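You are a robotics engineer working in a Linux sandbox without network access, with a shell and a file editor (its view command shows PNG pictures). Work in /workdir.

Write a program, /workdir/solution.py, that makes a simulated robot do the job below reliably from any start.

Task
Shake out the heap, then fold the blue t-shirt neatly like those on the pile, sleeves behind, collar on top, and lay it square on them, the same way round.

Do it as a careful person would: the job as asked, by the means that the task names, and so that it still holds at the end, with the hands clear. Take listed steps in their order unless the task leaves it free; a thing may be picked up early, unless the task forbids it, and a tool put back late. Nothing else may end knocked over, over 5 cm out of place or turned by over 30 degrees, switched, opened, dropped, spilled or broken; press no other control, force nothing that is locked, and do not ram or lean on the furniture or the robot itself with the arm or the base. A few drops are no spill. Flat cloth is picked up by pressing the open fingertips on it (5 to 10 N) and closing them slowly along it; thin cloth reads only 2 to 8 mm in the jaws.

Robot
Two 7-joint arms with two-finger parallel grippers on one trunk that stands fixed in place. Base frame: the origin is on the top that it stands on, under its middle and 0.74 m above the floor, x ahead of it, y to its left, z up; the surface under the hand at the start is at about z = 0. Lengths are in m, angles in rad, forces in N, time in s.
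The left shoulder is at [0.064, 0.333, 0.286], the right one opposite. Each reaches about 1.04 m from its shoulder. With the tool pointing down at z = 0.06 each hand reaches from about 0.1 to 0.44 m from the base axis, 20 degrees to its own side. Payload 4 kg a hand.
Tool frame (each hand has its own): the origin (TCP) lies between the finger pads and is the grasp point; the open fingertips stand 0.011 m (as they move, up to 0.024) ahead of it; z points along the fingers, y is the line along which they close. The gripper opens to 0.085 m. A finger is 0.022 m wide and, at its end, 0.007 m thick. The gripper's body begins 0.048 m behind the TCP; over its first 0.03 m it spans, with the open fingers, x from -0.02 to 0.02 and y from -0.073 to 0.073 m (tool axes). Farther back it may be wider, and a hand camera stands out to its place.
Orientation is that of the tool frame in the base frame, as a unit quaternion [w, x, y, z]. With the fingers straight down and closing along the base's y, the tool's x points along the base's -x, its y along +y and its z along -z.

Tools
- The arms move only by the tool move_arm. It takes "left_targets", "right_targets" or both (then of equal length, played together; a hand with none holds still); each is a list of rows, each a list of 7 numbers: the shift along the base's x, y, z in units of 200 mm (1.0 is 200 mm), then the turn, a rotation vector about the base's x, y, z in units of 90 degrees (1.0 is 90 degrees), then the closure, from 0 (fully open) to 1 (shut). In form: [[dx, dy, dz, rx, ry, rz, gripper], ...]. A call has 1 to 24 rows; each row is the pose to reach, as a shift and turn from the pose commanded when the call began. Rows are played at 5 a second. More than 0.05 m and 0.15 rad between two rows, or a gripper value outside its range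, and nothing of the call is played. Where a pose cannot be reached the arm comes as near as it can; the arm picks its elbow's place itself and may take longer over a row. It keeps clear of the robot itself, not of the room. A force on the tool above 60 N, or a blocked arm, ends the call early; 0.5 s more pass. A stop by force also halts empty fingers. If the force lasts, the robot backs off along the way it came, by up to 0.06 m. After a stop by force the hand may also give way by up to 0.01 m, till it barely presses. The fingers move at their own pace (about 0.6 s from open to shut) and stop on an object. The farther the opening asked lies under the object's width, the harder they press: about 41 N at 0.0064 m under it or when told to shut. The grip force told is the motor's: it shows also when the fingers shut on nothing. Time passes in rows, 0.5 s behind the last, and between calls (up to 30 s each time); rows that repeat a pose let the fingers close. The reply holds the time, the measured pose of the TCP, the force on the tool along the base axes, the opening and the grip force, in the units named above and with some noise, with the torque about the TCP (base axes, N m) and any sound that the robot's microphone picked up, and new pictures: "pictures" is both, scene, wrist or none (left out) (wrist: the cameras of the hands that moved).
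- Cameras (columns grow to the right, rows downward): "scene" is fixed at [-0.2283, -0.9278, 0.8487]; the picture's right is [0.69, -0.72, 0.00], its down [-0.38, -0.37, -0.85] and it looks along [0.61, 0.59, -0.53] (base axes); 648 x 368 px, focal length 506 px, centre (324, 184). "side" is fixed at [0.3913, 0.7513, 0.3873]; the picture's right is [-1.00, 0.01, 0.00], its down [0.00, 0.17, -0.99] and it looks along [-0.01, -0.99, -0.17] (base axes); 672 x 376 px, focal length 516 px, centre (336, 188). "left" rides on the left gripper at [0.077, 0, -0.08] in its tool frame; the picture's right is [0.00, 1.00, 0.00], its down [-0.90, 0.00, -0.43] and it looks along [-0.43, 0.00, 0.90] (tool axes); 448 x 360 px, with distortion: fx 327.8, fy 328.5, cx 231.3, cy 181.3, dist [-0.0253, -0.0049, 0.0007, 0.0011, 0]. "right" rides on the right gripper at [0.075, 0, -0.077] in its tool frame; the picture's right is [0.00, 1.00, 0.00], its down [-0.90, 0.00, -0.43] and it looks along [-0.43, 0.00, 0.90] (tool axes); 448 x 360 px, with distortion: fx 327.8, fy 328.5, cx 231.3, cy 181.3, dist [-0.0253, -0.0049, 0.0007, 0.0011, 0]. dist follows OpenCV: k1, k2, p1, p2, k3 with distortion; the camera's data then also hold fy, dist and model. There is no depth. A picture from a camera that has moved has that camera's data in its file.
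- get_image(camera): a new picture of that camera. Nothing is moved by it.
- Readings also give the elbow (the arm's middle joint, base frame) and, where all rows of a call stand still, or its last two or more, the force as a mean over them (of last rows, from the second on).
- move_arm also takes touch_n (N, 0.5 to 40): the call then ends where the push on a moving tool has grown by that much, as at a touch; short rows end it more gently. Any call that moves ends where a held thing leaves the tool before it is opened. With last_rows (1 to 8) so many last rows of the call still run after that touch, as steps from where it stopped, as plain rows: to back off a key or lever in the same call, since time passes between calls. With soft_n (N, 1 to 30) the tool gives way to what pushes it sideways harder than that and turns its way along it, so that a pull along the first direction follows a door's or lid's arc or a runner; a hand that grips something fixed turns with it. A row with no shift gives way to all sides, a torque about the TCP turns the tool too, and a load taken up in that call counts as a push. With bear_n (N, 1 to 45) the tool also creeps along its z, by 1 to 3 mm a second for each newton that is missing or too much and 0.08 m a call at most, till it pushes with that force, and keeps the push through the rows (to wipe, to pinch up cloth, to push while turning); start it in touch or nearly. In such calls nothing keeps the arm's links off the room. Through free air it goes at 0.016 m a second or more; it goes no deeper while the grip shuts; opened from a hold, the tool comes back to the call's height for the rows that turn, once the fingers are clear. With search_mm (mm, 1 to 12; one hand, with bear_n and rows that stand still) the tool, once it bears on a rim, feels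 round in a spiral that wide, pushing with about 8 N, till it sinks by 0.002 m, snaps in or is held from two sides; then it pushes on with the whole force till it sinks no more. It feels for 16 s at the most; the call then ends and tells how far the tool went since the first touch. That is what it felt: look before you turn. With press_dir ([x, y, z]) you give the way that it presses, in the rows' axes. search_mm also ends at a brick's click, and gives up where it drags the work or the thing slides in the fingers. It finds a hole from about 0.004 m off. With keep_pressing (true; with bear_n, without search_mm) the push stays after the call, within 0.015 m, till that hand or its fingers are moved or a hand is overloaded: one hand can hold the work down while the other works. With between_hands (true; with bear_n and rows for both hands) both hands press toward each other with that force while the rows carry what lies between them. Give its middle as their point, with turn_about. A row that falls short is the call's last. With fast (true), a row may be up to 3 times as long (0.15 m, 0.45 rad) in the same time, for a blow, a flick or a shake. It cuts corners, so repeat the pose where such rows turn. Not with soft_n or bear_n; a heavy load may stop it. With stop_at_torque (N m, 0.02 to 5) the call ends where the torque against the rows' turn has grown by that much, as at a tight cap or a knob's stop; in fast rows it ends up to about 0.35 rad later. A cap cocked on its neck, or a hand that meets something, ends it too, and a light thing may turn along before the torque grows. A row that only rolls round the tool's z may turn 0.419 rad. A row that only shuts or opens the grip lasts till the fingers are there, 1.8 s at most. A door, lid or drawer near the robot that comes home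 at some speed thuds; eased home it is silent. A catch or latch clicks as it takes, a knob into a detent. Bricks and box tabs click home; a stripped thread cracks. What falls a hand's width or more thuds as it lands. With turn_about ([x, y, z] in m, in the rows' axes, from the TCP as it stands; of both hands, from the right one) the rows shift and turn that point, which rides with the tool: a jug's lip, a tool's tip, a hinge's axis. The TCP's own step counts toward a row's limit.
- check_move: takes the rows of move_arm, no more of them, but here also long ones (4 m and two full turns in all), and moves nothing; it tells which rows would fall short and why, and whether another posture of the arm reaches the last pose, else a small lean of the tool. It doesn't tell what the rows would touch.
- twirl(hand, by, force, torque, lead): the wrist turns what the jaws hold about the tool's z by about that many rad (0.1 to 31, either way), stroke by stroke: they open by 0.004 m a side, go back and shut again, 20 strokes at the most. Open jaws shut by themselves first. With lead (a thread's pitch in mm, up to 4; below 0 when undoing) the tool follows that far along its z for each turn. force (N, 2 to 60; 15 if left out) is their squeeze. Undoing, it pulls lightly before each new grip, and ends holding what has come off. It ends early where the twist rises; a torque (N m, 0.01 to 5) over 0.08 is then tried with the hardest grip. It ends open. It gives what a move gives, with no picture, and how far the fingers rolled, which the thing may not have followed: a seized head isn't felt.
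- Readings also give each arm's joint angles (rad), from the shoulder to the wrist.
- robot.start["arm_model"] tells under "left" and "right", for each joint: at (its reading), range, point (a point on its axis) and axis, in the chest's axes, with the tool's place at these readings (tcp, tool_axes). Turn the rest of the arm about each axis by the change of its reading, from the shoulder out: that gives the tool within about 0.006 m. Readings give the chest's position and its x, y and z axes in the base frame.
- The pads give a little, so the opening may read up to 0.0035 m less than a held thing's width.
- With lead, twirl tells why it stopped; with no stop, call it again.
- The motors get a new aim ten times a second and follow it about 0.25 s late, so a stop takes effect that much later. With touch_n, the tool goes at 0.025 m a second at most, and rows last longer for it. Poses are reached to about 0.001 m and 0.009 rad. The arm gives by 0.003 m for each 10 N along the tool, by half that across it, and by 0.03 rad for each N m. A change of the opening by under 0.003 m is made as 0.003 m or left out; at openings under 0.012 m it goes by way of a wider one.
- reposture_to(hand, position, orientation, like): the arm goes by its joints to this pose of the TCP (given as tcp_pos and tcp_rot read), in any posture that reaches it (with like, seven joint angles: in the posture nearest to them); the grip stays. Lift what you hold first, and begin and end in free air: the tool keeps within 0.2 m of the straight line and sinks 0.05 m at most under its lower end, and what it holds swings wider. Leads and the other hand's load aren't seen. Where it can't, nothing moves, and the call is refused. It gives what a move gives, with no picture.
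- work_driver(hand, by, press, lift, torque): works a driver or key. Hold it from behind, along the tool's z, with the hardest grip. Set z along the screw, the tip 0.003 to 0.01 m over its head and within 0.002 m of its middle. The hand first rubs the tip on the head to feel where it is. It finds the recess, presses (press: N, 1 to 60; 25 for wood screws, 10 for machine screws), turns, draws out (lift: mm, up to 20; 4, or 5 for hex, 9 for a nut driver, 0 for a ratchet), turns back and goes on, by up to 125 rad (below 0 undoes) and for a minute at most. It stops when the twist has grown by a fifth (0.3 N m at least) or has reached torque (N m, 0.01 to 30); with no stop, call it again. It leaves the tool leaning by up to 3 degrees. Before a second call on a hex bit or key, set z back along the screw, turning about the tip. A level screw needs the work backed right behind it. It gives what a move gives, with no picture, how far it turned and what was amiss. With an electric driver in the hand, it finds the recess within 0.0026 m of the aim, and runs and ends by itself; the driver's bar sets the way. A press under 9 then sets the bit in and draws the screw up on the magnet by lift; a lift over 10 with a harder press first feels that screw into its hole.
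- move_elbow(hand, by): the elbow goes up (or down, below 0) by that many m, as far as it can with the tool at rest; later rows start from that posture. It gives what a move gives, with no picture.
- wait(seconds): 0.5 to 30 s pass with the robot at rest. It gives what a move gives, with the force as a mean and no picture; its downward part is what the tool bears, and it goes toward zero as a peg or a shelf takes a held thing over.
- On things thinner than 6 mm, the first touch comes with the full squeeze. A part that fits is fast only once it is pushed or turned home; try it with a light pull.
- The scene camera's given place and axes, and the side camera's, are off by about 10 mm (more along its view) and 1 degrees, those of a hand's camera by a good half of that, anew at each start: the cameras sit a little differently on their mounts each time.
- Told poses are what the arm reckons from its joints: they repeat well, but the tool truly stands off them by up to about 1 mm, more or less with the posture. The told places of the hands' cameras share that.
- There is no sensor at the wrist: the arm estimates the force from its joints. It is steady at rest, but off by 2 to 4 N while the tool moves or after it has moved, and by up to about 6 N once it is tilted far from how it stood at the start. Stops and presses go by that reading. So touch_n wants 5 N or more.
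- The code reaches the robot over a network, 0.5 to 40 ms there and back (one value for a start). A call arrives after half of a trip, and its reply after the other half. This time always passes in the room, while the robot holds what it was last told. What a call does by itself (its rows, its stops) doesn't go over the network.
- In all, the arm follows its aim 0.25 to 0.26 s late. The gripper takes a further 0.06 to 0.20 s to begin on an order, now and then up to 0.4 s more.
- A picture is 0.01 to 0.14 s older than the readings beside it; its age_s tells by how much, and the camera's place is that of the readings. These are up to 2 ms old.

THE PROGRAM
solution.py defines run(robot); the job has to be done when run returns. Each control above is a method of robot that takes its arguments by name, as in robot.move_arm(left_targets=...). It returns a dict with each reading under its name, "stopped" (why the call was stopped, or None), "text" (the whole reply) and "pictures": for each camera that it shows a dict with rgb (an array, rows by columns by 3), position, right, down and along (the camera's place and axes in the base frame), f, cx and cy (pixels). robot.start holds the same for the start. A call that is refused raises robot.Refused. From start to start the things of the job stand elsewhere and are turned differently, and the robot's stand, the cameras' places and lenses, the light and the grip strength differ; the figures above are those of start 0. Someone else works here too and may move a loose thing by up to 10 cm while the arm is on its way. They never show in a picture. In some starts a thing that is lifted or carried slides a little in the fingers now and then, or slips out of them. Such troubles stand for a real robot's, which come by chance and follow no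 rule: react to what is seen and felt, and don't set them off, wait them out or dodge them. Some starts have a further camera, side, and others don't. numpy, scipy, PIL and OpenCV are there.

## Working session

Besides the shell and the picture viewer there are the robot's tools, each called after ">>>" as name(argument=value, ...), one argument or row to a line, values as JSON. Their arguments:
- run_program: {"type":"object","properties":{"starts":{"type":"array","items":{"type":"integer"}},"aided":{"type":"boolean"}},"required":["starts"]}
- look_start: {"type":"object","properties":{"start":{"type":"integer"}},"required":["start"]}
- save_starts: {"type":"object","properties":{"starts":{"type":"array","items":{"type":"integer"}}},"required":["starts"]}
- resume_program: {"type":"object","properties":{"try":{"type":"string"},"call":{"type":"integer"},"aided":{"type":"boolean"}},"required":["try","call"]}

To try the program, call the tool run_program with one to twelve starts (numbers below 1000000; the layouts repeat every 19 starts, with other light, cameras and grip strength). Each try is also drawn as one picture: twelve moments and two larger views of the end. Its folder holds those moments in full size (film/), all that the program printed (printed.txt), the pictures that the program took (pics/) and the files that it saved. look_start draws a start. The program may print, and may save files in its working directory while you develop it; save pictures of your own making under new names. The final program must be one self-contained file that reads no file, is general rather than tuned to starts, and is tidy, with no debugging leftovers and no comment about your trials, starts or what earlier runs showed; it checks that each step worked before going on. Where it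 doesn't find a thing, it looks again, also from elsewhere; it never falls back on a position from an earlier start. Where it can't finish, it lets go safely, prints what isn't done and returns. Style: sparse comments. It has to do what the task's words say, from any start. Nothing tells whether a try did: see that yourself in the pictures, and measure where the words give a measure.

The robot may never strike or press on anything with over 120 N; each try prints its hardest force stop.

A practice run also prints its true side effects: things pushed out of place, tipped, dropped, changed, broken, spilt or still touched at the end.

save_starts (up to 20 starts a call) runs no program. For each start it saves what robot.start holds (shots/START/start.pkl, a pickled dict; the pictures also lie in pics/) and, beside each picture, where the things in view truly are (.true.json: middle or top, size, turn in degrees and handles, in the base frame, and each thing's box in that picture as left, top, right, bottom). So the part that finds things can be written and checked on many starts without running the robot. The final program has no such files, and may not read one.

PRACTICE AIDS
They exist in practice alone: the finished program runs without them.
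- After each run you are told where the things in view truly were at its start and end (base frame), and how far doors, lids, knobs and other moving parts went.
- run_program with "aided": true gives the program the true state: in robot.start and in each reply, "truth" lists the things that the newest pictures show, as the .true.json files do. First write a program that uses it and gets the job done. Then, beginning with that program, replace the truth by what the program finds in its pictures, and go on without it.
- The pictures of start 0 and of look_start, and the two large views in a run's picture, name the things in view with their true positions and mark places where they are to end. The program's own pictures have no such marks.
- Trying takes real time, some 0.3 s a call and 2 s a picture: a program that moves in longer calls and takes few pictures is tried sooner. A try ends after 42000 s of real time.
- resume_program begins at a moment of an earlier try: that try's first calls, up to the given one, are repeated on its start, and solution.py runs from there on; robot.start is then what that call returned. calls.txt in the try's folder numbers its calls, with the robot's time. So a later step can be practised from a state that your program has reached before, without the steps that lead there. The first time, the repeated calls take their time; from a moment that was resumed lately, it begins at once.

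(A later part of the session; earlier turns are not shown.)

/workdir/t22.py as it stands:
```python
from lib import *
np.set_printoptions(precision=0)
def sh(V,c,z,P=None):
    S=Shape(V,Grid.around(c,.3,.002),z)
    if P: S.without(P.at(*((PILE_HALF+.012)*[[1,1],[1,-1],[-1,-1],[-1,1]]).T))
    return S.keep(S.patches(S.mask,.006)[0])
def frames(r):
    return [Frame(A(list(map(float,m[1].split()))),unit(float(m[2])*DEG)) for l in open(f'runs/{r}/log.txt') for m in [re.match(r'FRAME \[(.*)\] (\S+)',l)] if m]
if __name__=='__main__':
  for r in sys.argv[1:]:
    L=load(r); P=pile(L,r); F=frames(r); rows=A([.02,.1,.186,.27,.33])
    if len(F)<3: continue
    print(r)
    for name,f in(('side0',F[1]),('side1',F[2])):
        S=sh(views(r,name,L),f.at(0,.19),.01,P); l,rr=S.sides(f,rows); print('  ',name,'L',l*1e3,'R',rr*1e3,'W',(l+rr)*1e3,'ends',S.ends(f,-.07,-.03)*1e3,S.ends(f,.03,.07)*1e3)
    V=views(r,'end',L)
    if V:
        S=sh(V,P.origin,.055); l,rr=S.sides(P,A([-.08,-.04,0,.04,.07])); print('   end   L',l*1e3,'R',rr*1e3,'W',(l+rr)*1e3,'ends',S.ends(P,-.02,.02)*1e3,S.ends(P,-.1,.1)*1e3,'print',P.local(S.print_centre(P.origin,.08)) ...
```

>>> run_program(
  aided=true,
  starts=[994,1013,1032,1051,1070,1089,1108,1127,1146,1165,1184,1203],
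)

```text
start 994: the program ran to its end; ended at 314 s after 149 calls; force stops 0; side effects: none; picture: runs/026_start994/film.png
truly, at the start (base frame, m): blue t-shirt middle [0.19, -0.191, 0.034], its own corners (two of the hem, then the upper outer ends) [[0.094, -0.186, 0.002], [0.178, -0.227, 0.001], [0.248, -0.271, 0.001], [0.175, -0.087, 0.001]], the middle of its top edge [0.294, -0.17, 0.009], 23% lying open; label feeder middle [-0.034, 0.52, 0.038], turned -90.0 degrees
truly, at the end (base frame, m): blue t-shirt middle [-0.144, -0.378, 0.058], its own corners (two of the hem, then the upper outer ends) [[-0.086, -0.382, 0.052], [-0.082, -0.364, 0.057], [-0.105, -0.376, 0.057], [-0.089, -0.354, 0.057]], the middle of its top edge [-0.041, -0.384, 0.066], 25% lying open; folded blue t-shirt middle [-0.14, -0.376, 0.03], turned -85.0 degrees; folded blue t-shirt middle [-0.146, -0.37, 0.01], turned -87.0 degrees
truly, parts that move: dispatch carton front flap turns from -90 (shut) to 60 (open) degrees: 6 at the start, 6 to 6 on the way, 6 at the end
The shirt lies folded on the pile.

start 1013: the program ran to its end; ended at 357 s after 172 calls; force stops 0; side effects: none; picture: runs/026_start1013/film.png
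truly, at the start (base frame, m): blue t-shirt middle [0.19, -0.191, 0.034], its own corners (two of the hem, then the upper outer ends) [[0.094, -0.186, 0.002], [0.178, -0.227, 0.001], [0.248, -0.271, 0.001], [0.175, -0.087, 0.001]], the middle of its top edge [0.294, -0.17, 0.009], 23% lying open; label feeder middle [-0.034, 0.52, 0.038], turned -90.0 degrees
truly, at the end (base frame, m): blue t-shirt middle [-0.144, -0.374, 0.058], its own corners (two of the hem, then the upper outer ends) [[-0.089, -0.364, 0.049], [-0.083, -0.345, 0.055], [-0.082, -0.377, 0.052], [-0.086, -0.357, 0.055]], the middle of its top edge [-0.041, -0.378, 0.074], 26% lying open; folded blue t-shirt middle [-0.14, -0.376, 0.03], turned -85.0 degrees; folded blue t-shirt middle [-0.146, -0.37, 0.01], turned -87.0 degrees
The shirt lies folded on the pile.

start 1032: the program ran to its end; ended at 323 s after 151 calls; force stops 0; side effects: none; picture: runs/026_start1032/film.png
truly, at the start (base frame, m): blue t-shirt middle [0.19, -0.191, 0.034], its own corners (two of the hem, then the upper outer ends) [[0.094, -0.186, 0.002], [0.178, -0.227, 0.001], [0.248, -0.271, 0.001], [0.175, -0.087, 0.001]], the middle of its top edge [0.294, -0.17, 0.009], 23% lying open; label feeder middle [-0.034, 0.52, 0.038], turned -90.0 degrees
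truly, at the end (base frame, m): blue t-shirt middle [-0.143, -0.378, 0.059], its own corners (two of the hem, then the upper outer ends) [[-0.089, -0.36, 0.05], [-0.086, -0.343, 0.051], [-0.092, -0.356, 0.059], [-0.089, -0.334, 0.056]], the middle of its top edge [-0.04, -0.398, 0.065], 26% lying open; folded blue t-shirt middle [-0.14, -0.376, 0.03], turned -85.0 degrees; folded blue t-shirt middle [-0.146, -0.37, 0.01], turned -87.0 degrees; dispatch carton front flap middle [-0.28, -0.65, -0.03], turned to 6.0 degrees (shut -90.0, open 60.0)
truly, parts that move: dispatch carton front flap turns from -90 (shut) to 60 (open) degrees: 6 at the start, 6 to 6 on the way, 6 at the end
The shirt lies folded on the pile.

start 1051: the program ran to its end; ended at 334 s after 157 calls; force stops 0; side effects: none; picture: runs/026_start1051/film.png
truly, at the start (base frame, m): blue t-shirt middle [0.19, -0.191, 0.034], its own corners (two of the hem, then the upper outer ends) [[0.094, -0.186, 0.002], [0.178, -0.227, 0.001], [0.248, -0.271, 0.001], [0.175, -0.087, 0.001]], the middle of its top edge [0.294, -0.17, 0.009], 23% lying open; label feeder middle [-0.034, 0.52, 0.038], turned -90.0 degrees
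truly, at the end (base frame, m): blue t-shirt middle [-0.148, -0.373, 0.058], its own corners (two of the hem, then the upper outer ends) [[-0.093, -0.379, 0.047], [-0.076, -0.365, 0.05], [-0.115, -0.385, 0.068], [-0.088, -0.381, 0.065]], the middle of its top edge [-0.064, -0.378, 0.062], 24% lying open; folded blue t-shirt middle [-0.14, -0.376, 0.03], turned -85.0 degrees; folded blue t-shirt middle [-0.146, -0.37, 0.01], turned -87.0 degrees; dispatch carton front flap middle [-0.28, -0.65, -0.03], turned to 6.0 degrees (shut -90.0, open 60.0)
truly, parts that move: dispatch carton front flap turns from -90 (shut) to 60 (open) degrees: 6 at the start, 6 to 6 on the way, 6 at the end
The shirt lies folded on the pile.

start 1070: the program ran to its end; ended at 292 s after 153 calls; force stops 0; side effects: none; picture: runs/026_start1070/film.png
truly, at the start (base frame, m): blue t-shirt middle [0.19, -0.191, 0.034], its own corners (two of the hem, then the upper outer ends) [[0.094, -0.186, 0.002], [0.177, -0.227, 0.001], [0.248, -0.271, 0.001], [0.175, -0.087, 0.001]], the middle of its top edge [0.294, -0.17, 0.009], 23% lying open; label feeder middle [-0.034, 0.52, 0.038], turned -90.0 degrees
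truly, at the end (base frame, m): blue t-shirt middle [-0.145, -0.376, 0.056], its own corners (two of the hem, then the upper outer ends) [[-0.094, -0.349, 0.057], [-0.067, -0.373, 0.053], [-0.114, -0.356, 0.058], [-0.109, -0.307, 0.063]], the middle of its top edge [-0.045, -0.385, 0.042], 27% lying open; folded blue t-shirt middle [-0.14, -0.376, 0.03], turned -85.0 degrees; folded blue t-shirt middle [-0.146, -0.37, 0.01], turned -87.0 degrees; dispatch carton front flap middle [-0.28, -0.65, -0.03], turned to 6.0 degrees (shut -90.0, open 60.0)
truly, parts that move: dispatch carton front flap turns from -90 (shut) to 60 (open) degrees: 6 at the start, 6 to 6 on the way, 6 at the end
The shirt lies folded on the pile.

start 1089: the program ran to its end; ended at 310 s after 152 calls; force stops 0; side effects: none; picture: runs/026_start1089/film.png
truly, at the start (base frame, m): blue t-shirt middle [0.19, -0.191, 0.034], its own corners (two of the hem, then the upper outer ends) [[0.094, -0.186, 0.002], [0.178, -0.227, 0.001], [0.248, -0.271, 0.001], [0.175, -0.087, 0.001]], the middle of its top edge [0.294, -0.17, 0.009], 23% lying open; label feeder middle [-0.034, 0.52, 0.038], turned -90.0 degrees
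truly, at the end (base frame, m): blue t-shirt middle [-0.144, -0.373, 0.059], its own corners (two of the hem, then the upper outer ends) [[-0.084, -0.385, 0.047], [-0.066, -0.351, 0.054], [-0.087, -0.351, 0.058], [-0.111, -0.338, 0.064]], the middle of its top edge [-0.048, -0.395, 0.075], 22% lying open; folded blue t-shirt middle [-0.14, -0.376, 0.03], turned -85.0 degrees; folded blue t-shirt middle [-0.146, -0.37, 0.01], turned -87.0 degrees; dispatch carton front flap middle [-0.28, -0.65, -0.03], turned to 6.0 degrees (shut -90.0, open 60.0)
truly, parts that move: mailer right front ear turns from 90 (shut) to 0 (open) degrees: -0 at the start, -0 to -0 on the way, -0 at the end; mailer front wall turns from 90 (shut) to 0 (open) degrees: 0 at the start, 0 to 0 on the way, 0 at the end; mailer left front ear turns from 90 (shut) to 0 (open) degrees: -0 at the start, -0 to -0 on the way, -0 at the end; dispatch carton front flap turns from -90 (shut) to 60 (open) degrees: 6 at the start, 6 to 6 on the way, 6 at the end
Folding it anew: the shirt lies on the pile, but its print is partly covered.
Stopped: no second try in this experiment.
Not done: the shirt is not neatly folded and stacked.

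start 1108: the program ran to its end; ended at 347 s after 166 calls; force stops 0; side effects: none; picture: runs/026_start1108/film.png
truly, at the start (base frame, m): blue t-shirt middle [0.19, -0.191, 0.034], its own corners (two of the hem, then the upper outer ends) [[0.094, -0.186, 0.002], [0.177, -0.227, 0.001], [0.248, -0.271, 0.001], [0.175, -0.087, 0.001]], the middle of its top edge [0.294, -0.17, 0.009], 23% lying open; label feeder middle [-0.034, 0.52, 0.038], turned -90.0 degrees
truly, at the end (base frame, m): blue t-shirt middle [-0.151, -0.378, 0.059], its own corners (two of the hem, then the upper outer ends) [[-0.093, -0.369, 0.056], [-0.08, -0.387, 0.048], [-0.109, -0.381, 0.058], [-0.112, -0.339, 0.054]], the middle of its top edge [-0.045, -0.375, 0.068], 25% lying open; folded blue t-shirt middle [-0.14, -0.376, 0.03], turned -85.0 degrees; folded blue t-shirt middle [-0.146, -0.37, 0.01], turned -87.0 degrees
truly, parts that move: dispatch carton front flap turns from -90 (shut) to 60 (open) degrees: 6 at the start, 6 to 6 on the way, 6 at the end
The shirt lies folded on the pile.

start 1127: the program ran to its end; ended at 362 s after 162 calls; force stops 0; side effects: none; picture: runs/026_start1127/film.png
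truly, at the start (base frame, m): blue t-shirt middle [0.19, -0.191, 0.034], its own corners (two of the hem, then the upper outer ends) [[0.094, -0.186, 0.002], [0.177, -0.227, 0.001], [0.248, -0.271, 0.001], [0.175, -0.087, 0.001]], the middle of its top edge [0.294, -0.17, 0.009], 23% lying open; label feeder middle [-0.034, 0.52, 0.038], turned -90.0 degrees
truly, at the end (base frame, m): blue t-shirt middle [-0.147, -0.375, 0.057], its own corners (two of the hem, then the upper outer ends) [[-0.08, -0.363, 0.047], [-0.075, -0.378, 0.05], [-0.128, -0.364, 0.052], [-0.111, -0.341, 0.063]], the middle of its top edge [-0.045, -0.376, 0.053], 25% lying open; folded blue t-shirt middle [-0.14, -0.376, 0.03], turned -85.0 degrees; folded blue t-shirt middle [-0.146, -0.37, 0.01], turned -87.0 degrees
truly, parts that move: dispatch carton front flap turns from -90 (shut) to 60 (open) degrees: 6 at the start, 6 to 6 on the way, 6 at the end
The shirt lies folded on the pile.

start 1146: the program ran to its end; ended at 321 s after 155 calls; force stops 0; side effects: none; picture: runs/026_start1146/film.png
truly, at the start (base frame, m): blue t-shirt middle [0.19, -0.191, 0.034], its own corners (two of the hem, then the upper outer ends) [[0.094, -0.186, 0.002], [0.178, -0.227, 0.001], [0.248, -0.271, 0.001], [0.175, -0.087, 0.001]], the middle of its top edge [0.294, -0.17, 0.009], 23% lying open; label feeder middle [-0.034, 0.52, 0.038], turned -90.0 degrees
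truly, at the end (base frame, m): blue t-shirt middle [-0.144, -0.375, 0.059], its own corners (two of the hem, then the upper outer ends) [[-0.092, -0.377, 0.048], [-0.082, -0.357, 0.059], [-0.098, -0.391, 0.062], [-0.091, -0.367, 0.056]], the middle of its top edge [-0.043, -0.379, 0.072], 25% lying open; folded blue t-shirt middle [-0.14, -0.376, 0.03], turned -85.0 degrees; folded blue t-shirt middle [-0.146, -0.37, 0.01], turned -87.0 degrees
truly, parts that move: mailer left outer wall turns from 90 (shut) to 0 (open) degrees: -0 at the start, -0 to -0 on the way, -0 at the end; mailer left inner wall turns from 90 (shut) to 0 (open) degrees: -0 at the start, -0 to -0 on the way, -0 at the end
The shirt lies folded on the pile.

start 1165: the program ran to its end; ended at 326 s after 166 calls; force stops 0; side effects: none; picture: runs/026_start1165/film.png
truly, at the start (base frame, m): blue t-shirt middle [0.19, -0.191, 0.034], its own corners (two of the hem, then the upper outer ends) [[0.094, -0.186, 0.002], [0.177, -0.227, 0.001], [0.248, -0.271, 0.001], [0.175, -0.087, 0.001]], the middle of its top edge [0.294, -0.17, 0.009], 23% lying open; label feeder middle [-0.034, 0.52, 0.038], turned -90.0 degrees
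truly, at the end (base frame, m): blue t-shirt middle [-0.142, -0.375, 0.058], its own corners (two of the hem, then the upper outer ends) [[-0.089, -0.377, 0.046], [-0.087, -0.364, 0.049], [-0.08, -0.356, 0.048], [-0.087, -0.356, 0.063]], the middle of its top edge [-0.037, -0.388, 0.063], 26% lying open; folded blue t-shirt middle [-0.14, -0.376, 0.03], turned -85.0 degrees; folded blue t-shirt middle [-0.146, -0.37, 0.01], turned -87.0 degrees
truly, parts that move: dispatch carton front flap turns from -90 (shut) to 60 (open) degrees: 6 at the start, 6 to 6 on the way, 6 at the end
The shirt lies folded on the pile.

start 1184: the program ran to its end; ended at 385 s after 199 calls; force stops 0; side effects: none; picture: runs/026_start1184/film.png
truly, at the start (base frame, m): blue t-shirt middle [0.19, -0.191, 0.034], its own corners (two of the hem, then the upper outer ends) [[0.094, -0.186, 0.002], [0.178, -0.227, 0.001], [0.248, -0.271, 0.001], [0.175, -0.087, 0.001]], the middle of its top edge [0.294, -0.17, 0.009], 23% lying open; label feeder middle [-0.034, 0.52, 0.038], turned -90.0 degrees
truly, at the end (base frame, m): blue t-shirt middle [-0.137, -0.376, 0.057], its own corners (two of the hem, then the upper outer ends) [[-0.15, -0.297, 0.044], [-0.069, -0.394, 0.059], [-0.074, -0.386, 0.061], [-0.072, -0.273, 0.001]], the middle of its top edge [-0.037, -0.414, 0.045], 30% lying open; folded blue t-shirt middle [-0.14, -0.376, 0.03], turned -85.0 degrees; folded blue t-shirt middle [-0.146, -0.37, 0.01], turned -87.0 degrees
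truly, parts that move: dispatch carton front flap turns from -90 (shut) to 60 (open) degrees: 6 at the start, 6 to 6 on the way, 6 at the end
Folding it anew: the shirt lies on the pile, but it is larger than those below and it reaches over their edges and it is not square.
Stopped: no second try in this experiment.
Not done: the shirt is not neatly folded and stacked.

start 1203: the program ran to its end; ended at 323 s after 157 calls; force stops 0; side effects: none; picture: runs/026_start1203/film.png
truly, at the start (base frame, m): blue t-shirt middle [0.19, -0.191, 0.034], its own corners (two of the hem, then the upper outer ends) [[0.094, -0.186, 0.002], [0.178, -0.227, 0.001], [0.248, -0.271, 0.001], [0.175, -0.087, 0.001]], the middle of its top edge [0.294, -0.17, 0.009], 23% lying open; label feeder middle [-0.034, 0.52, 0.038], turned -90.0 degrees
truly, at the end (base frame, m): blue t-shirt middle [-0.145, -0.373, 0.059], its own corners (two of the hem, then the upper outer ends) [[-0.071, -0.352, 0.06], [-0.074, -0.381, 0.062], [-0.078, -0.402, 0.055], [-0.106, -0.394, 0.067]], the middle of its top edge [-0.05, -0.372, 0.055], 25% lying open; folded blue t-shirt middle [-0.14, -0.376, 0.03], turned -85.0 degrees; folded blue t-shirt middle [-0.146, -0.37, 0.01], turned -87.0 degrees; dispatch carton front flap middle [-0.28, -0.65, -0.03], turned to 6.0 degrees (shut -90.0, open 60.0)
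truly, parts that move: dispatch carton front flap turns from -90 (shut) to 60 (open) degrees: 6 at the start, 6 to 6 on the way, 6 at the end
The shirt lies folded on the pile.
```

```bash
cd /workdir && grep -i -c blocked runs/026*/log.txt; grep -h KIND runs/026*/log.txt; python3 t70.py $(ls runs | grep ^026)
```

```text
runs/026_start1013/log.txt:0
runs/026_start1032/log.txt:0
runs/026_start1051/log.txt:0
runs/026_start1070/log.txt:0
runs/026_start1089/log.txt:0
runs/026_start1108/log.txt:0
runs/026_start1127/log.txt:0
runs/026_start1146/log.txt:0
runs/026_start1165/log.txt:0
runs/026_start1184/log.txt:0
runs/026_start1203/log.txt:0
runs/026_start994/log.txt:0
KIND G
KIND F
KIND G
KIND F
KIND G
KIND F
KIND G
KIND F
KIND G
KIND F
KIND G
KIND F
1013  6  size [160. 192.] lo [-84. -94.] hi [76. 98.] W [147. 147. 153. 158. 151.] fill 0.90 turn 5.1 print [-5, -10] neck [-10, 98] box [[-66, -91], [-89, 87], [65, 95], [70, -90]] 0.09
1032  6  size [172. 195.] lo [-95. -95.] hi [ 77. 100.] W [150. 155. 163. 169. 157.] fill 0.86 turn -0.4 print [-15, -9] neck [-28, 96] box [[-73, -82], [-97, 89], [57, 85], [60, -96]] 0.087
1051  6  size [162. 183.] lo [-77. -97.] hi [85. 86.] W [148. 151. 158. 163. 159.] fill 0.93 turn 0.8 print [7, -18] neck [-7, 76] box [[-61, -92], [-82, 82], [84, 85], [71, -90]] 0.094
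1070  6  size [173. 199.] lo [-91. -98.] hi [ 82. 101.] W [149. 155. 165. 169. 160.] fill 0.87 turn 4.7 print [-15, -11] neck [-13, 92] box [[-68, -94], [-91, 81], [57, 97], [75, -95]] 0.081
1089  6  size [150. 189.] lo [-77. -95.] hi [74. 94.] W [143. 141. 149. 151. 134.] fill 0.90 turn -2.0 print [-13, -17] neck [-25, 88] box [[-58, -84], [-58, 97], [69, 82], [61, -94]] 0.093
1108  6  size [158. 200.] lo [ -82. -103.] hi [75. 97.] W [152. 149. 150. 152. 145.] fill 0.90 turn 2.5 print [-3, -18] neck [-6, 95] box [[-72, -99], [-82, 84], [52, 89], [69, -89]] 0.088
1127  6  size [161. 194.] lo [-81. -97.] hi [80. 97.] W [149. 151. 155. 158. 154.] fill 0.93 turn 1.0 print [-1, -10] neck [-7, 96] box [[-70, -93], [-84, 89], [70, 94], [72, -90]] 0.085
1146  6  size [164. 192.] lo [-85. -95.] hi [79. 96.] W [152. 151. 155. 159. 153.] fill 0.90 turn 4.1 print [-5, -10] neck [-10, 97] box [[-59, -94], [-89, 87], [64, 96], [72, -86]] 0.092
1165  6  size [172. 196.] lo [-92. -94.] hi [ 80. 102.] W [150. 151. 157. 165. 167.] fill 0.88 turn 4.3 print [-5, -14] neck [-19, 102] box [[-69, -87], [-94, 87], [74, 94], [75, -85]] 0.087
1184  6  size [224. 203.] lo [-113.  -97.] hi [111. 106.] W [140. 164. 187. 211. 225.] fill 0.75 turn 13.6 print [-19, -11] neck [-45, 100] box [[-113, 79], [132, 77], [110, 27], [-67, -93]] 0.086
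1203  6  size [164. 187.] lo [-77. -96.] hi [87. 92.] W [147. 151. 160. 163. 159.] fill 0.91 turn 0.9 print [3, -12] neck [-1, 89] box [[-52, -94], [-73, 89], [87, 84], [72, -90]] 0.085
994  6  size [159. 197.] lo [-83. -97.] hi [ 76. 100.] W [147. 150. 151. 155. 153.] fill 0.90 turn 3.8 print [-7, -11] neck [-14, 96] box [[-70, -97], [-89, 89], [63, 94], [68, -84]] 0.09
```

View /workdir/v/a.png

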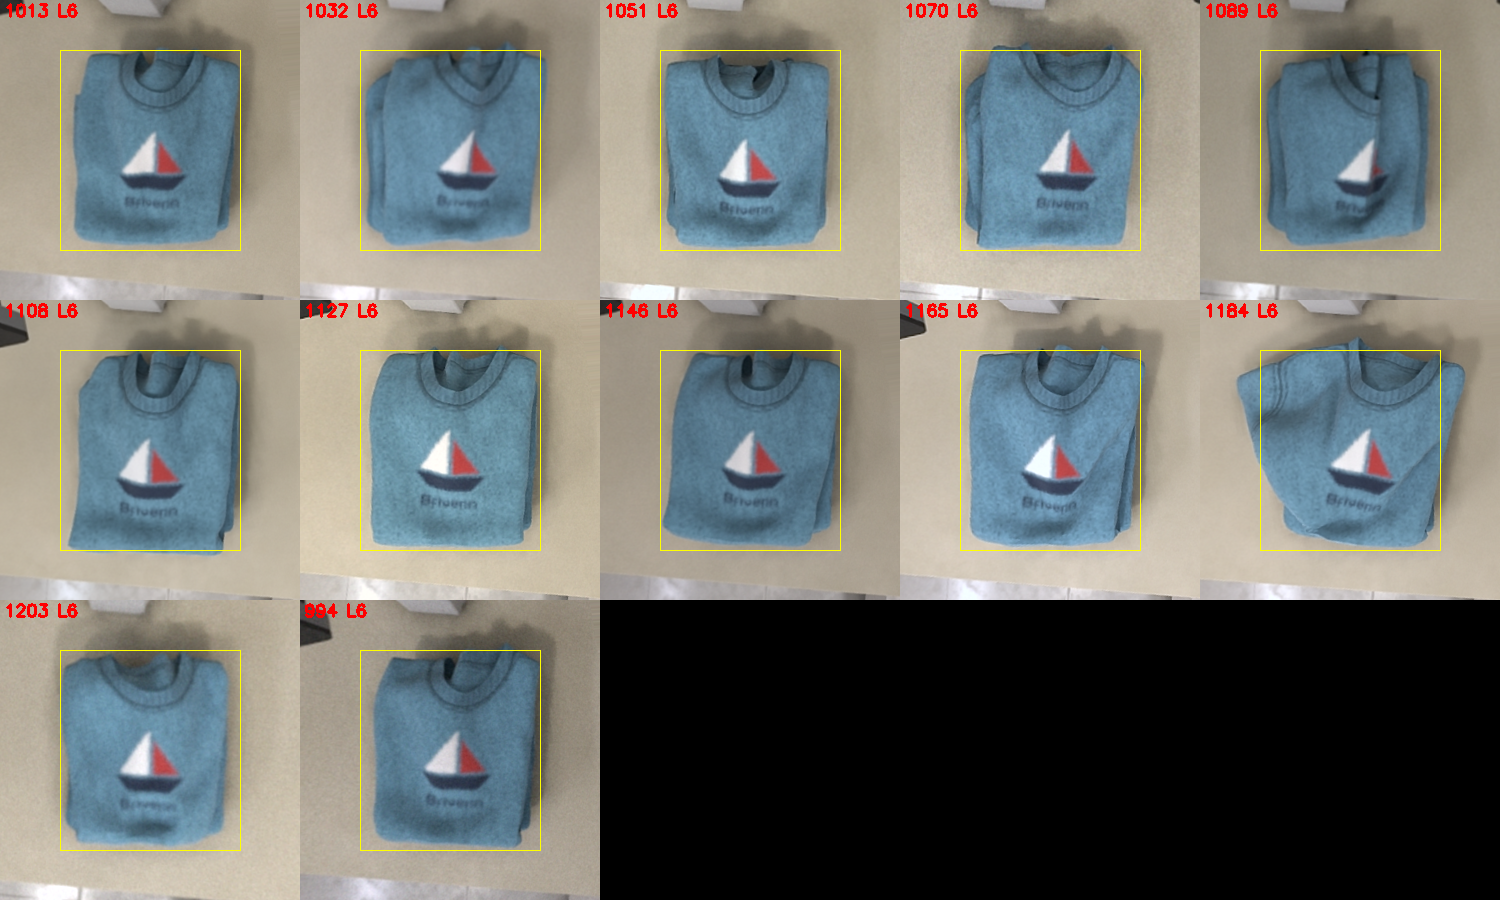

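```bash
cd /workdir && cat src/00_head.py src/40_tracks.py src/50_job.py
```

```text
"""Shake out a heaped t-shirt, fold it and lay it on the pile."""
import contextlib
import itertools
from dataclasses import dataclass

import cv2
import numpy as np
from scipy import ndimage, optimize
from scipy.spatial.transform import Rotation

HANDS = ('left', 'right')
DEG = np.pi / 180


class GiveUp(Exception):
    """The job cannot be finished."""


class Blocked(Exception):
    """A move cannot be planned, or was stopped on its way."""


class Unreachable(Blocked):
    """The hands cannot follow the way that the cloth must go."""


class Mishap(Exception):
    """The shirt is no longer as the work needs it."""


    """A step was not begun, and can be tried after a new look."""


def other(hand):
    return HANDS[1 - HANDS.index(hand)]


def unit(angle):
    return np.stack([np.cos(angle), np.sin(angle)], -1)


def across(v):
    return np.stack([-v[..., 1], v[..., 0]], -1)


def bearing(v):
    return np.arctan2(v[..., 1], v[..., 0])


def wrap(angle):
    return (angle + np.pi) % (2 * np.pi) - np.pi


def length(v):
    return np.linalg.norm(v, axis=-1)


def direction(v):
    return v / np.maximum(length(v), 1e-9)[..., None]


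def dot(a, b):
    return (a * b).sum(-1)


def at_height(xy, z):
    xy = np.asarray(xy, float)
    return np.concatenate([xy, np.broadcast_to(z, xy.shape[:-1])[..., None]], -1)


# ---------------------------------------------------------------- the shirt and its handling
# The shirt's frame has its origin in the middle of the hem; the pile's in its own middle.

BODY_HALF, BODY_LENGTH, SLEEVE_SPAN, SLEEVE_LINE = 0.143, 0.385, 0.42, 0.27
SIDE = [(0.145, 0.025), (0.146, 0.2)]
COLLAR = [(0, 0.374), (0.025, 0.375), (0.048, 0.385), (0.068, 0.371)]
SHOULDER = [(0.068, 0.371), (0.14, 0.339)]
HEM_OUTLINE = trace([(0, 0), (BODY_HALF, 0), (0.146, 0.16)])
OPEN_OUTLINE, TOP_OUTLINE = trace(SIDE, COLLAR, SHOULDER), trace(COLLAR, SHOULDER)
LEFT_OUTLINE = np.vstack([trace(COLLAR), trace(SIDE, SHOULDER, mirror=False)])
PILE_OUTLINE = trace([(0, 0.087), (0.02, 0.088), (0.0455, 0.095), (0.0575, 0.085), (0.084, 0.0665),
                      (0.083, -0.078), (0.0735, -0.089), (0.04, -0.095), (0, -0.097)])
PILE_HALF, PILE_SIZE = np.array([0.085, 0.096]), np.array([0.18, 0.2])
OPEN_AREA = trace([(0, 0), (BODY_HALF, 0), (BODY_HALF, 0.2), (0.175, 0.24), (0.175, 0.32), (0.05, BODY_LENGTH)],
                  [(0, 0.1), (0.07, 0.1)], [(0, 0.25), (0.07, 0.25)])[::4]

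PRESSED, PINCH = -0.001, 0.04
# The second fold drags the shirt and so unrolls the first a little; both open again while they hang.
FOLDS = {-1: dict(line=0.066, lift=0.125, back=0.125, pull=0.008),
         1: dict(line=0.076, lift=0.105, back=0.11, pull=0.012)}
# For a single hand the strip narrows toward the hem, so that both flaps reach under the one pinch.
TAPER = {-1: (-0.013, 0.008), 1: (-0.018, 0.003)}
HALFWAY, HALF_GRIP, HALF_PINCH, SHOULDER_LINE = 0.186, 0.048, 0.05, 0.333
SPLAY, SKEW, FOLD_END = 10 * DEG, 0.2, -0.076
HALF_LAY = [(0.205, 0.2), (0.079, 0.096), (0.025, 0.06), (0, 0.022)]
RISE, TOP, DIP, LAY = slice(3, 8), 7, 8, slice(9, 13)


def track(pinch, held, opened, hover=0.1):
    """All poses of one hand: above the cloth, on it, shut, holding it, opened and risen."""
    return np.vstack([raised(pinch, np.array([hover, 0])), raised(pinch, 0, 0), held, opened, raised(opened, 0.08)])


def drape(pinches, end, rise, lay, lean=(0, 0), splay=(0, 0), smooth=False):
    """Lift the cloth by two pinches and lay it down, moving along the axis of `end` up to its origin.

    The first pinch ends on the left. `rise` holds (share of the way, height, span), `lay` (way to go, height).
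    """
    middle, chord = pinches[:, :2].mean(0), pinches[0, :2] - pinches[1, :2]
    turn = wrap(bearing(across(end.axis)) - bearing(chord))
    _, top, span = rise[-1]
    share, heights, spans = np.array([*rise, (1, top - 0.08, span), *[(1, z, span) for _, z in lay]]).T
    laid = [0] * (len(rise) + 1) + [lay[0][0] - way for way, _ in lay]
    middles = middle + np.outer(share, end.at(0, -lay[0][0]) - middle) + np.outer(laid, end.axis)
    outward, tracks = unit(bearing(chord) + share * turn), []
    for pinch, sign, ahead, aside in zip(pinches, (1, -1), lean, splay):
        closing = pinch[3] - np.pi / 2
        squaring = wrap(2 * (bearing(end.axis) - closing - turn)) / 2
        leaning = np.outer([0] * 7 + [0.4, 0.9, 1], ahead * end.axis) + sign * aside * outward
        places = middles + sign * outward * spans[:, None] / 2
        held = make_poses(places, heights, closing + share * (turn + squaring), leaning)
        opened = raised(held[-1], -heights[-1] if smooth else 0.002, pinch[6] if smooth else 0.035)
        opened[:2] += smooth * pinch[6] / 2 * end.axis
        first = make_poses(pinch[:2], pinch[2], closing, sign * aside * outward[0], pinch[6])
        tracks.append(track(first, held, opened, hover=0.12))
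    return tracks


def ascent(drop, span):
    top = drop + 0.07
    return [(0, 0.05, span), (0.12, 0.14, span), (0.4, 0.6 * top + 0.05, span), (0.7, 0.9 * top, span), (1, top, span)]


def descent(drop, lead):
    return [(drop + lead, drop + 0.025), (0.45 * drop, 0.55 * drop), (0.025, 0.05), (0, 0.012)]


def farthest_ends(points):
    hull = cv2.convexHull(points.astype(np.float32))[:, 0]
    spans = length(hull[:, None] - hull)
    return hull[list(np.unravel_index(spans.argmax(), spans.shape))]


def long_sides(points):
    corners = cv2.approxPolyDP(cv2.convexHull(points.astype(np.float32)), 0.018, True)[:, 0]
    sides = np.stack([corners, np.roll(corners, 1, axis=0)], 1)
    return sides[length(sides[:, 0] - sides[:, 1]) > 0.22]


def sleeve_ends(points, logo):
    """The print lies between the sleeves: their ends, if the cloth reaches out that far on both sides of it."""
    bands = [points[np.abs((points - logo) @ across(axis)) < 0.03] for axis in unit(np.arange(36) * 5 * DEG)]
    pairs = sorted((farthest_ends(band) for band in bands if len(band)), key=lambda ends: -length(ends - logo).min())
    return [ends for ends in pairs[:1] if length(ends - logo).min() > 0.175]


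def loose_grips(points, logos, flat, last):
    """Pairs of places to hang cloth by, best first, and whether it is to be stretched between them.

    These are the sleeves; if it lies flat, its long sides, far from the last grip first; and its two ends.
    """
    sleeves = [ends for logo in logos[:1] for ends in sleeve_ends(points, logo)]
    sides = sorted(long_sides(points), key=lambda ends: -length(ends.mean(0) - last)) if flat else []
    return [(ends, True) for ends in sleeves] + [(ends, False) for ends in sides] + [(farthest_ends(points), True)]


def end_pinches(shape, ends, flip=False):
    """Pinches at two ends of the cloth, in the order that lays its bulk down again with the same side up."""
    points, distance = shape.points, shape.grid.distance(shape.mask)
    first, second = (points[(length(points - end) < 0.08) & ((points - end) @ outward > -0.015)].mean(0)
                     for end, outward in zip(ends, direction(ends - ends[::-1])))
    if ((points.mean(0) - first) @ across(first - second) < 0) != flip:
        ends = ends[::-1]
    pinches = []
    for end, outward in zip(ends, direction(ends - ends[::-1])):
        twists = np.arange(-15, 16, 5) * DEG
        closings = bearing(outward) + np.pi / 2 + twists
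        places = points[length(points - end) < 0.06]
        aim = end + 0.015 * direction(places[length(places - end) < 0.025].mean(0) - end)
        tips = np.stack([a * PINCH / 2 * unit(closings) - b * outward for a in (1, -1) for b in (0, 0.008)])
        bare = np.maximum(shape.grid.read(distance, places[:, None, None] + tips, outside=1).max(1) + 0.001, 0)
        costs = (length(places - aim) - 0.5 * places @ outward)[:, None] + 3 * bare + 0.012 * np.abs(twists)
        place, twist = np.unravel_index(costs.argmin(), costs.shape)
        pinches.append(make_poses(places[place], PRESSED, closings[twist], opening=PINCH))
    return np.array(pinches)


def hung_area(span, drop):
    half = min(span / 2, BODY_HALF)
    return trace([(0, -0.02), (half, -0.02), (half, 0.75 * drop), (span / 2 - 0.01, drop), (0, drop + 0.01)])[::4]


def hang_tracks(pinches, place, span, drop):
    """Hang the cloth and lay it down again; if the span grows, that comes last, high above the table."""
    chord = length(pinches[0, :2] - pinches[1, :2])
    rise = ascent(drop, span)
    if span > chord + 0.03:
        slack, top = max(chord, 0.23), max(drop + 0.07, 0.42)
        rise = [(0, 0.05, chord), (0.1, 0.16, slack), (0.45, 0.34, slack), (1, top, slack), (1, top, span)]
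    return drape(pinches, place.moved(0, drop), rise, descent(drop, 0.05))


def hem_tracks(hem, place, inset=0.027):
    u = 0.124 * np.array([-1, 1])
    pinches = make_poses(hem.at(u, inset + 0 * u), PRESSED, bearing(hem.axis), opening=PINCH)
    gathered = inset + PINCH / 2
    drop = BODY_LENGTH - gathered
    rise = ascent(drop, 2 * u[1] + 0.004)
    return drape(pinches, place.moved(0, gathered, np.pi), rise, descent(drop, 0.04), smooth=True)


def side_tracks(frame, side, hem=0.0, taper=(0.0, 0.0)):
    """Lift a side along its fold line and lay it back on its own flap, which so comes to lie behind."""
    fold = FOLDS[side]
    way = np.array([0.3, 0.6, 0.85, 1]) * (fold['back'] + fold['pull'])
    out = np.concatenate([[-0.015], -fold['back'] * np.array([0.6, 1]), way - fold['back']])
    z = fold['lift'] * np.array([0, 0.8, 1, 0.66, 0.33, 0.06, 0]) + [0.03, 0, 0, 0.004, 0.008, 0.011, 0.011]
    closing, tracks = bearing(across(frame.axis)), []
    for u, v, taut in zip(np.add(taper, fold['line']), (hem + 0.022, SHOULDER_LINE), (-0.004, 0.004)):
        held = make_poses(frame.at(side * (u + out), v + taut + 0 * out), z, closing)
        pinch = make_poses(frame.at(side * u, v), PRESSED, closing, opening=PINCH)
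        tracks.append(track(pinch, held, raised(held[-1], 0.002, 0.03)))
    return tracks


def lift_track(pinch):
    return np.vstack([raised(pinch, np.array([0.1, 0])), raised(pinch, np.array([0, 0.15, 0.38]), 0)])


def stack_tracks(frame, pile, top, lean, splay):
    """Lift the strip across its middle, so that it halves itself, and lay it on the pile with the hem below."""
    u = HALF_GRIP * np.array([-1, 1])
    pinches = make_poses(frame.at(u, HALFWAY + 0 * u), PRESSED, bearing(frame.axis), opening=HALF_PINCH)
    # A hand that leans far back draws its side of the cloth along, which turns the whole.
    end = pile.moved(0, 0, SKEW * min(lean + 15 * DEG, 0)).moved(0, FOLD_END, np.pi)
    span, high = 2 * HALF_GRIP + 0.005, top + 0.215
    rise = [(0, z, 2 * HALF_GRIP) for z in (0.06, 0.205)] + [(share, high, span) for share in (0.33, 0.67, 1)]
    return drape(pinches, end, rise, np.add(HALF_LAY, [0, top]), (10 * DEG, lean), (SPLAY, splay))


def lone_track(frame, pile, top, base):
    """The same for a single hand, which carries the strip round its arm's column."""
    closing, high = bearing(frame.axis), top + 0.245
    pinch = make_poses(frame.at(0, HALFWAY), PRESSED, closing, opening=HALF_PINCH)
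    way, z = np.array([(0.17, 0.245), (0.17, 0.215), (0.17, 0.178), *HALF_LAY[1:]]).T
    places = pile.at(0 * way, way + FOLD_END)
    first, last = bearing(np.array([pinch[:2], places[0]]) - base)
    turn, shares = last - first + wrap(bearing(pile.axis) - closing - last + first), np.arange(1, 4) / 4
    held = np.vstack([raised(pinch, high, 0),
                      make_poses(base + 0.22 * unit(first + shares * (last - first)), high, closing + shares * turn),
                      make_poses(places, top + z, closing + turn, np.outer([0, 0, 0, 4, 9, 10], -DEG * pile.axis))])
    return track(pinch, held, raised(held[-1], 0.002, 0.035), hover=0.12)


# ---------------------------------------------------------------- the job

class Job:
    def __init__(self, robot):
        self.start, self.body = robot.start, Body(robot)
        self.planner, self.eye = self.body.planner, Eye(self.body)
        self.work = self.planner.posts[:2, :2].mean(0) + [0.26, 0]
        self.pile, self.top, self.print_size, self.shirt, self.shape = None, 0.0, 0, None, None
        self.places, self.place, self.posture, self.clutter = [], None, None, []
        self.let_go, self.rounds, self.barred = self.work, 16, []
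        self.undone = 'the shirt is not shaken out, folded or stacked'

    # ---- the table

    def find_wall(self):
        """Find the wall behind the table, if need be with the hands' cameras turned elsewhere."""
        pictures, bases = self.start['pictures'], self.planner.posts[:2, :2]
        views = [self.eye.view(pictures[hand], hand) for hand in HANDS]
        fixed = [View(pictures[name], self.eye.gains[name]) for name in pictures if name not in HANDS]
        for _ in range(4):
            wall = find_wall(views, bases) or find_wall(views + fixed, bases)
            if wall:
                self.planner.wall = wall
                self.planner.choose_rests(self.work)
                return views, fixed
            for hand, arm in self.planner.arms.items():
                pose = self.body.pose[hand]
                self.body.play({hand: pose - np.copysign(0.7, pose[3] - arm.azimuth(pose)) * np.eye(7)[3]}, touch_n=10)
                views.append(self.eye.snap(hand))
        raise GiveUp("the table's far edge is not to be seen")

    def survey(self, views, fixed=()):
        """Look over the table till it shows both the pile and the loose shirt."""
        grid, (normal, offset) = Grid((-0.45, -0.85), (0.85, 0.65), 0.004), self.planner.wall
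        near = disc(self.work, 0.33)
        views = views + self.eye.look(near[(near @ normal < offset) & (near[:, 0] > 0.1)])
        table = (grid.xy @ normal < offset) & (length(grid.xy - self.planner.arms['right'].base) < 0.85)
        hints = sum(Shape([view], grid, 0.03).mask for view in fixed) + np.exp(-length(grid.xy - self.work) / 0.2)
        for _ in range(12):
            shape = Shape(views, grid, 0.03, newest=True)
            shape.mask &= table
            self.pile = self.pile or self.fit_pile(shape, 0.55)
            wanted = ~shrunk(~shape.keep(sum(shape.patches(shape.mask, 0.001)) > 0).mask, 25) * 2 + hints
            if self.pile and shape.without(self.footprint(0.03)).single_out(self.work, 0.006):
                self.shirt = shape.points.mean(0)
                self.note_clutter(shape)
                return
            wanted = wanted * (table & ~shape.seen)
            target = grid.xy.reshape(-1, 2)[cv2.GaussianBlur(wanted, (0, 0), 15).argmax()]
            views += self.eye.look(disc(target, 0.14), most=1)
            table &= (length(grid.xy - target) > 0.07) | Shape(views[-1:], grid, 0.02).seen
        raise GiveUp('the loose shirt is not to be seen' if self.pile else 'the pile is not to be seen')

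    def note_clutter(self, shape):
        """Dark things that stand near the work are kept clear of."""
        for patch in shape.patches(shrunk(shape.dark & ~shape.mask, 2), 0.003):
< truncated lines 312-474 >
            self.barred.append(plan.paths[:, 1, :3])
        if trouble:
            self.body.release({hand: (raised(self.body.pose[hand], 0, PINCH), above)
                               for hand, above in plan.part(0).items()})
            raise Again(trouble)

    def carry(self, plan, frames, **options):
        self.body.move(plan.part(frames), **options)
        if not all(map(self.body.holds, plan.hands)):
            raise Mishap('the cloth slipped from a hand')

    def lay(self, plan, frames=LAY):
        self.body.move(plan.part(frames))
        self.body.release(plan.part([-2, -1]))
        self.let_go = plan.paths[:, -1, :2].mean(0)

    def shake(self, plan):
        self.carry(plan, [DIP, TOP, DIP, TOP, TOP], fast=True)

    def hang(self, pinches, span, drop):
        """Take the cloth at two places, stretch it between the hands, shake it out and lay it down."""
        options, centres, area = [], self.centres(0.04, 0.13), hung_area(span, drop)
        for turn in np.arange(18) * 20 * DEG:
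            places = [Frame(centre, unit(turn)).moved(0, -drop / 2) for centre in centres]
            rooms = np.array([self.room(place.at(*area.T)).min() for place in places])
            cramped = (np.maximum(0.035 - rooms, 0) / 0.012) ** 2
            options += [(self.rough(hang_tracks(pinches, places[k], span, drop)) + cramped[k], places[k])
                        for k in np.argsort(0.1 * length(centres - self.work) - rooms)[:5]]
        options = [(cost + min(later + self.rough(hem_tracks(place, final)) for later, final in self.places[:5]), place)
                   for cost, place in sorted(options, key=lambda option: option[0])[:12]]
        places = [place for _, place in sorted(options, key=lambda option: option[0])[:6]]
        places += [place.moved(0, -0.012) for place in places]
        plan, k = self.best_plan(hang_tracks(pinches, place, span, drop) for place in places)
        self.take(plan)
        self.shirt = places[k].at(0, drop / 2)
        self.carry(plan, slice(RISE.start, TOP))
        stretching = span > length(pinches[0, :2] - pinches[1, :2]) + 0.03
        if self.body.play(plan.part(TOP), **({'touch_n': 8} if stretching else {})):
            taut = length(self.body.pose['left'][:2] - self.body.pose['right'][:2])
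            longer = max(drop, 0.34) if taut < 0.33 else drop
            tracks = hang_tracks(pinches, places[k].moved(0, drop - longer), taut - 0.015, longer)
            plan = self.planner.amend(plan, tracks)
            self.carry(plan, TOP)
        self.shake(plan)
        self.lay(plan)

    def hang_by_hem(self, hem):
        """Take the hem's corners, shake the shirt and lay it where it is to be folded."""
        places = sorted(self.places[:8], key=lambda option: option[0] + self.rough(hem_tracks(hem, option[1])))
        plan, k = self.best_plan(hem_tracks(hem, place) for _, place in places[:3])
        self.take(plan)
        self.place = places[k][1]
        self.shirt = self.place.at(0, BODY_LENGTH / 2)
        self.planner.choose_rests(self.shirt)
        self.carry(plan, RISE)
        self.shake(plan)
        self.lay(plan)

    def hang_loose(self, shape, by_sleeves):
        """Hang the cloth by the first of its grips that the hands reach; failing that, draw it out with one."""
        rooms = self.room(shape.points)
        parts = [shape.points] + [shape.points[rooms > clear] for clear in (0.05, 0.09) if rooms.min() < clear]
        logos = shape.prints() if by_sleeves else []
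        for points in (points for points in parts if len(points) > 1000):
            for ends, stretch in loose_grips(points, logos, shape.area > 0.042, self.let_go):
                for flip in (False, True):
                    pinches = end_pinches(shape, ends, flip)
                    chord = pinches[0, :2] - pinches[1, :2]
                    depth = np.abs((shape.points - pinches[0, :2]) @ across(direction(chord))).max()
                    with contextlib.suppress(Unreachable):
                        if stretch:
                            return self.hang(pinches, max(length(chord), SLEEVE_SPAN), SLEEVE_LINE)
                        return self.hang(pinches, length(chord) + 0.004, min(depth + 0.1, 0.34))
        return self.draw_out(shape)

    def draw_out(self, shape):
        """Take the cloth near its rim with one hand and lay it long and loose on the open table."""
        rim = shape.grid.xy[shrunk(shape.mask, 10) & ~shrunk(shape.mask, 12)][::12]
        places = rim[np.argsort(-self.room(rim) - 0.3 * length(rim - self.shirt))][:12]
        if not len(places):
            raise Mishap('the shirt offers no hold')
        self.lift_loose([make_poses(xy, PRESSED, turn, opening=PINCH) for xy in places for turn in (0, np.pi / 2)])

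    def lift_loose(self, pinches, hands=None):
        """Lift the cloth by the first of some pinches that one hand reaches, and put it down again."""
        plan, _ = self.best_plan(([lift_track(pinch)] for pinch in pinches), hands)
        self.take(plan)
        self.carry(plan, [3, 4])
        self.put_down()

    def spread(self):
        """Shake the shirt out till it lies open with its print up; tell its frame."""
        radius, by_hem, loose = 0.12, 0, 0
        while self.rounds:
            self.rounds -= 1
            try:
                shape = self.see_shirt(self.shirt, radius, least=2)
                radius = 0.21
                (frame, whole), (hem, straight) = shape.fit(OPEN_OUTLINE), shape.fit(HEM_OUTLINE)
                upper, shoulders = (frame, 1) if whole > 0.75 else shape.fit(TOP_OUTLINE)
                with contextlib.suppress(Unreachable):
                    if shoulders > 0.95 and shape.print_centre(upper.at(0, 0.265), 0.05) is None:
                        sleeves = shape.points[np.abs(upper.local(shape.points)[:, 1] - SLEEVE_LINE) < 0.03]
                        self.hang(end_pinches(shape, farthest_ends(sleeves), flip=True), SLEEVE_SPAN, SLEEVE_LINE)
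                        by_hem = 0
                        continue
                    if whole > 0.75 and by_hem and (shape.ends(frame, -0.1, 0.1)[0] < 0.03 or by_hem > 1):
                        return frame
                    if straight > 0.78 and (whole > 0.75 or by_hem < 2):
                        self.hang_by_hem(hem)
                        by_hem += 1
                        continue
                if loose % 6 == 5:
                    self.draw_out(shape)
                else:
                    self.hang_loose(shape, by_sleeves=loose % 3 < 2)
                by_hem, loose = 0, loose + 1
            except Again as reason:
                print(f'Looking again: {reason}.')
            except (Mishap, Blocked) as reason:
                by_hem, loose = 0, loose + 1
                self.recover(reason)
        raise GiveUp('the shirt does not come to lie open')

    def follow(self, frame, outline, least):
        """Find the shirt's frame again after a fold."""
        shape = self.see_shirt(frame.at(0, BODY_LENGTH / 2), 0.2, z=0.008)
        frame, share = shape.fit(outline, frame)
        if share < least:
            frame, share = shape.fit(outline)
        if share < least:
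            raise Mishap('the shirt has lost its shape')
        return frame

    def fold_side(self, frame, side):
        """Fold one side behind, sleeve and all; tell the shirt's frame after that."""
        line, taper = FOLDS[side]['line'], (0, 0) if self.posture else TAPER[side]
        for _ in range(4):
            hem = self.shape.ends(frame, side * line - 0.02, side * line + 0.02)[0]
            try:
                plan, _ = self.best_plan([side_tracks(frame, side, hem, taper)])
                self.take(plan)
                self.carry(plan, slice(3, 6))
                self.lay(plan, slice(6, -2))
            except Again as reason:
                print(f'Looking again: {reason}.')
            frame = self.follow(frame, LEFT_OUTLINE, 0.7) if side < 0 else self.find_strip(frame)
            edge = self.shape.sides(frame, np.linspace(0.06, 0.33, 19))[side < 0]
            if edge.max() < line + 0.035:
                return frame
        raise Mishap('a side does not stay folded behind')

    def find_strip(self, frame):
        """The frame of the shirt with both sides folded: on its print, along its edges."""
        shape = self.see_shirt(frame.at(0, BODY_LENGTH / 2), 0.2, z=0.01)
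        logo = shape.print_centre(self.shirt, 0.2)
        if logo is None:
            raise Mishap('the print is no longer on top')
        frame = Frame(logo, frame.axis).moved(0, -0.267)
        rows = np.linspace(0.06, 0.32, 14)
        for _ in range(2):
            left, right = shape.sides(frame, rows)
            slope = np.polyfit(rows, np.clip(left, 0, 0.1) - np.clip(right, 0, 0.1), 1)[0] / 2
            frame = frame.moved(0, 0.267, slope).moved(0, -0.267)
        return frame.moved(0, shape.ends(frame, -0.02, 0.02)[1] - COLLAR[0][1])

    def stack(self, frame):
        """Halve the strip and lay it on the pile."""
        self.measure_pile()
        for _ in range(3):
            left, right = self.shape.sides(frame, np.linspace(0.15, 0.32, 10))
            middle = frame.moved(np.median(left - right) / 2, 0)
            try:
                tracks, hands = self.stacking(middle)
                plan, _ = self.best_plan([tracks], hands)
                plan = self.planner.tuck(plan) if self.posture else plan
                self.take(plan)
                break
            except Again as reason:
                print(f'Looking again: {reason}.')
                frame = self.find_strip(frame)
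        else:
            raise Blocked('the strip cannot be taken up')
        self.carry(plan, slice(3, 5))
        self.carry(plan, slice(5, RISE.stop))
        self.lay(plan)

    def faults(self):
        """What is amiss with the shirt on the pile."""
        views = self.eye.look(disc(self.pile.origin, 0.13), (0.3, 0.38), 2, 2)
        shape = Shape(views, Grid.around(self.pile.origin, 0.3, 0.002), self.top + 0.02)
        if not shape.single_out(self.pile.origin, 0.01):
            raise GiveUp('the pile is not to be seen')
        self.shape = shape
        local = self.pile.local(shape.points)
        low, high = np.percentile(local, [0.1, 99.9], axis=0)
        found = {'it is larger than those below': (high - low - PILE_SIZE).max() > 0.021,
                 'it reaches over their edges': (np.maximum(high, -low) - PILE_SIZE / 2).max() > 0.018,
                 'it is not square': shape.area < 0.858 * np.prod(high - low),
                 'its print is out of place': shape.print_centre(self.pile.at(0, -0.012), 0.02) is None,
                 'its print is partly covered': self.print_showing(views, self.top + 0.025) < 0.85 * self.print_size}
        return [fault for fault, present in found.items() if present]

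    def take_back(self):
        """Lift the shirt off the pile by its collar and lay it on the table."""
        for z in self.top + np.array([0.004, 0.002, 0]):
            with contextlib.suppress(Again):
                pinch = make_poses(self.pile.at(0, 0.05), z, bearing(across(self.pile.axis)), opening=PINCH)
                self.lift_loose([pinch], (self.nearest_hand(),))
                return
        raise GiveUp('the shirt cannot be taken off the pile again')

    def recover(self, reason):
        """Free the hands for a new start; where the arms were blocked, another place is preferred from now on."""
        print(f'Starting anew: {reason}.')
        if isinstance(reason, Blocked):
            self.places = sorted(((cost + 15 * (place is self.place), place) for cost, place in self.places),
                                 key=lambda option: option[0])
        self.place = None
        self.put_down()

    def put_down(self):
        """Lay what a hand still holds on the open table, and bring both hands up."""
        body = self.body
        for hand in HANDS:
            if hand in body.pinching and not body.holds(hand):
                body.play({hand: raised(body.pose[hand], 0.002, PINCH)})
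        holders = tuple(hand for hand in HANDS if body.holds(hand))
        if holders and min(body.pose[hand][2] for hand in holders) > 0.15:
            try:
                self.lay_loose(holders)
            except Blocked:
                body.play({hand: raised(body.pose[hand], 0.15 - body.pose[hand][2]) for hand in holders}, touch_n=10)
        ends = {hand: (raised(pose, 0.002, PINCH), raised(pose, max(0.13 - pose[2], 0.04), PINCH))
                for hand, pose in body.pose.items() if hand in body.pinching or pose[2] < 0.13}
        if ends:
            body.release(ends)

    def lay_loose(self, holders):
        """Shake hanging cloth and draw it out along the table, so that it lies long and loose."""
        body = self.body
        grips = np.array([body.pose[hand] for hand in holders])
        grips[:, :3] -= grips[:, :3].mean(0)
        ways = [at_height(place.at(0, np.array(way)), np.array([0.42, 0.3, 0.02]))
                for way in ([0.34, 0.25, 0.03], [0.04, 0.13, 0.35], [0.27, 0.22, 0.1]) for _, place in self.places[:2]]
        plan, k = self.best_plan((grips[:, None] + np.pad(way, ((0, 0), (0, 4))) for way in ways), holders)
        body.play({hand: raised(body.pose[hand], max(0.4 - body.pose[hand][2], 0)) for hand in holders})
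        body.travel(plan.part(0))
        self.shirt = ways[k][::2, :2].mean(0)
        body.move({hand: raised(body.pose[hand], np.array([-0.08, 0, -0.08, 0, 0])) for hand in holders}, fast=True)
        body.move(plan.part([1, 2]))

    def do(self):
        self.survey(*self.find_wall())
        self.measure_pile()
        self.choose_places()
        for left in range(3, -1, -1):
            try:
                frame = self.spread()
                self.undone = 'the shirt is not folded or stacked'
                frame = self.fold_side(self.fold_side(frame, -1), 1)
                self.undone = 'the shirt is not stacked'
                self.stack(frame)
                self.undone = 'the shirt on the pile has not been checked'
                faults = self.faults()
                self.undone = faults and 'the shirt lies on the pile, but ' + ' and '.join(faults)
                if not faults or left < 2 or self.rounds < 5:
                    return
                print(f'Folding it anew: {self.undone}.')
                self.undone = 'the shirt is not neatly folded and stacked'
                self.take_back()
            except (Mishap, Blocked) as reason:
                self.recover(reason)
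        raise GiveUp('the folds do not hold')


def run(robot):
    job = Job(robot)
    try:
        job.do()
    except (GiveUp, Mishap, Blocked, robot.Refused) as reason:
        print(f'Stopped: {reason}.')
        with contextlib.suppress(Blocked, robot.Refused):
            job.put_down()
    print(f'Not done: {job.undone}.' if job.undone else 'The shirt lies folded on the pile.')
```

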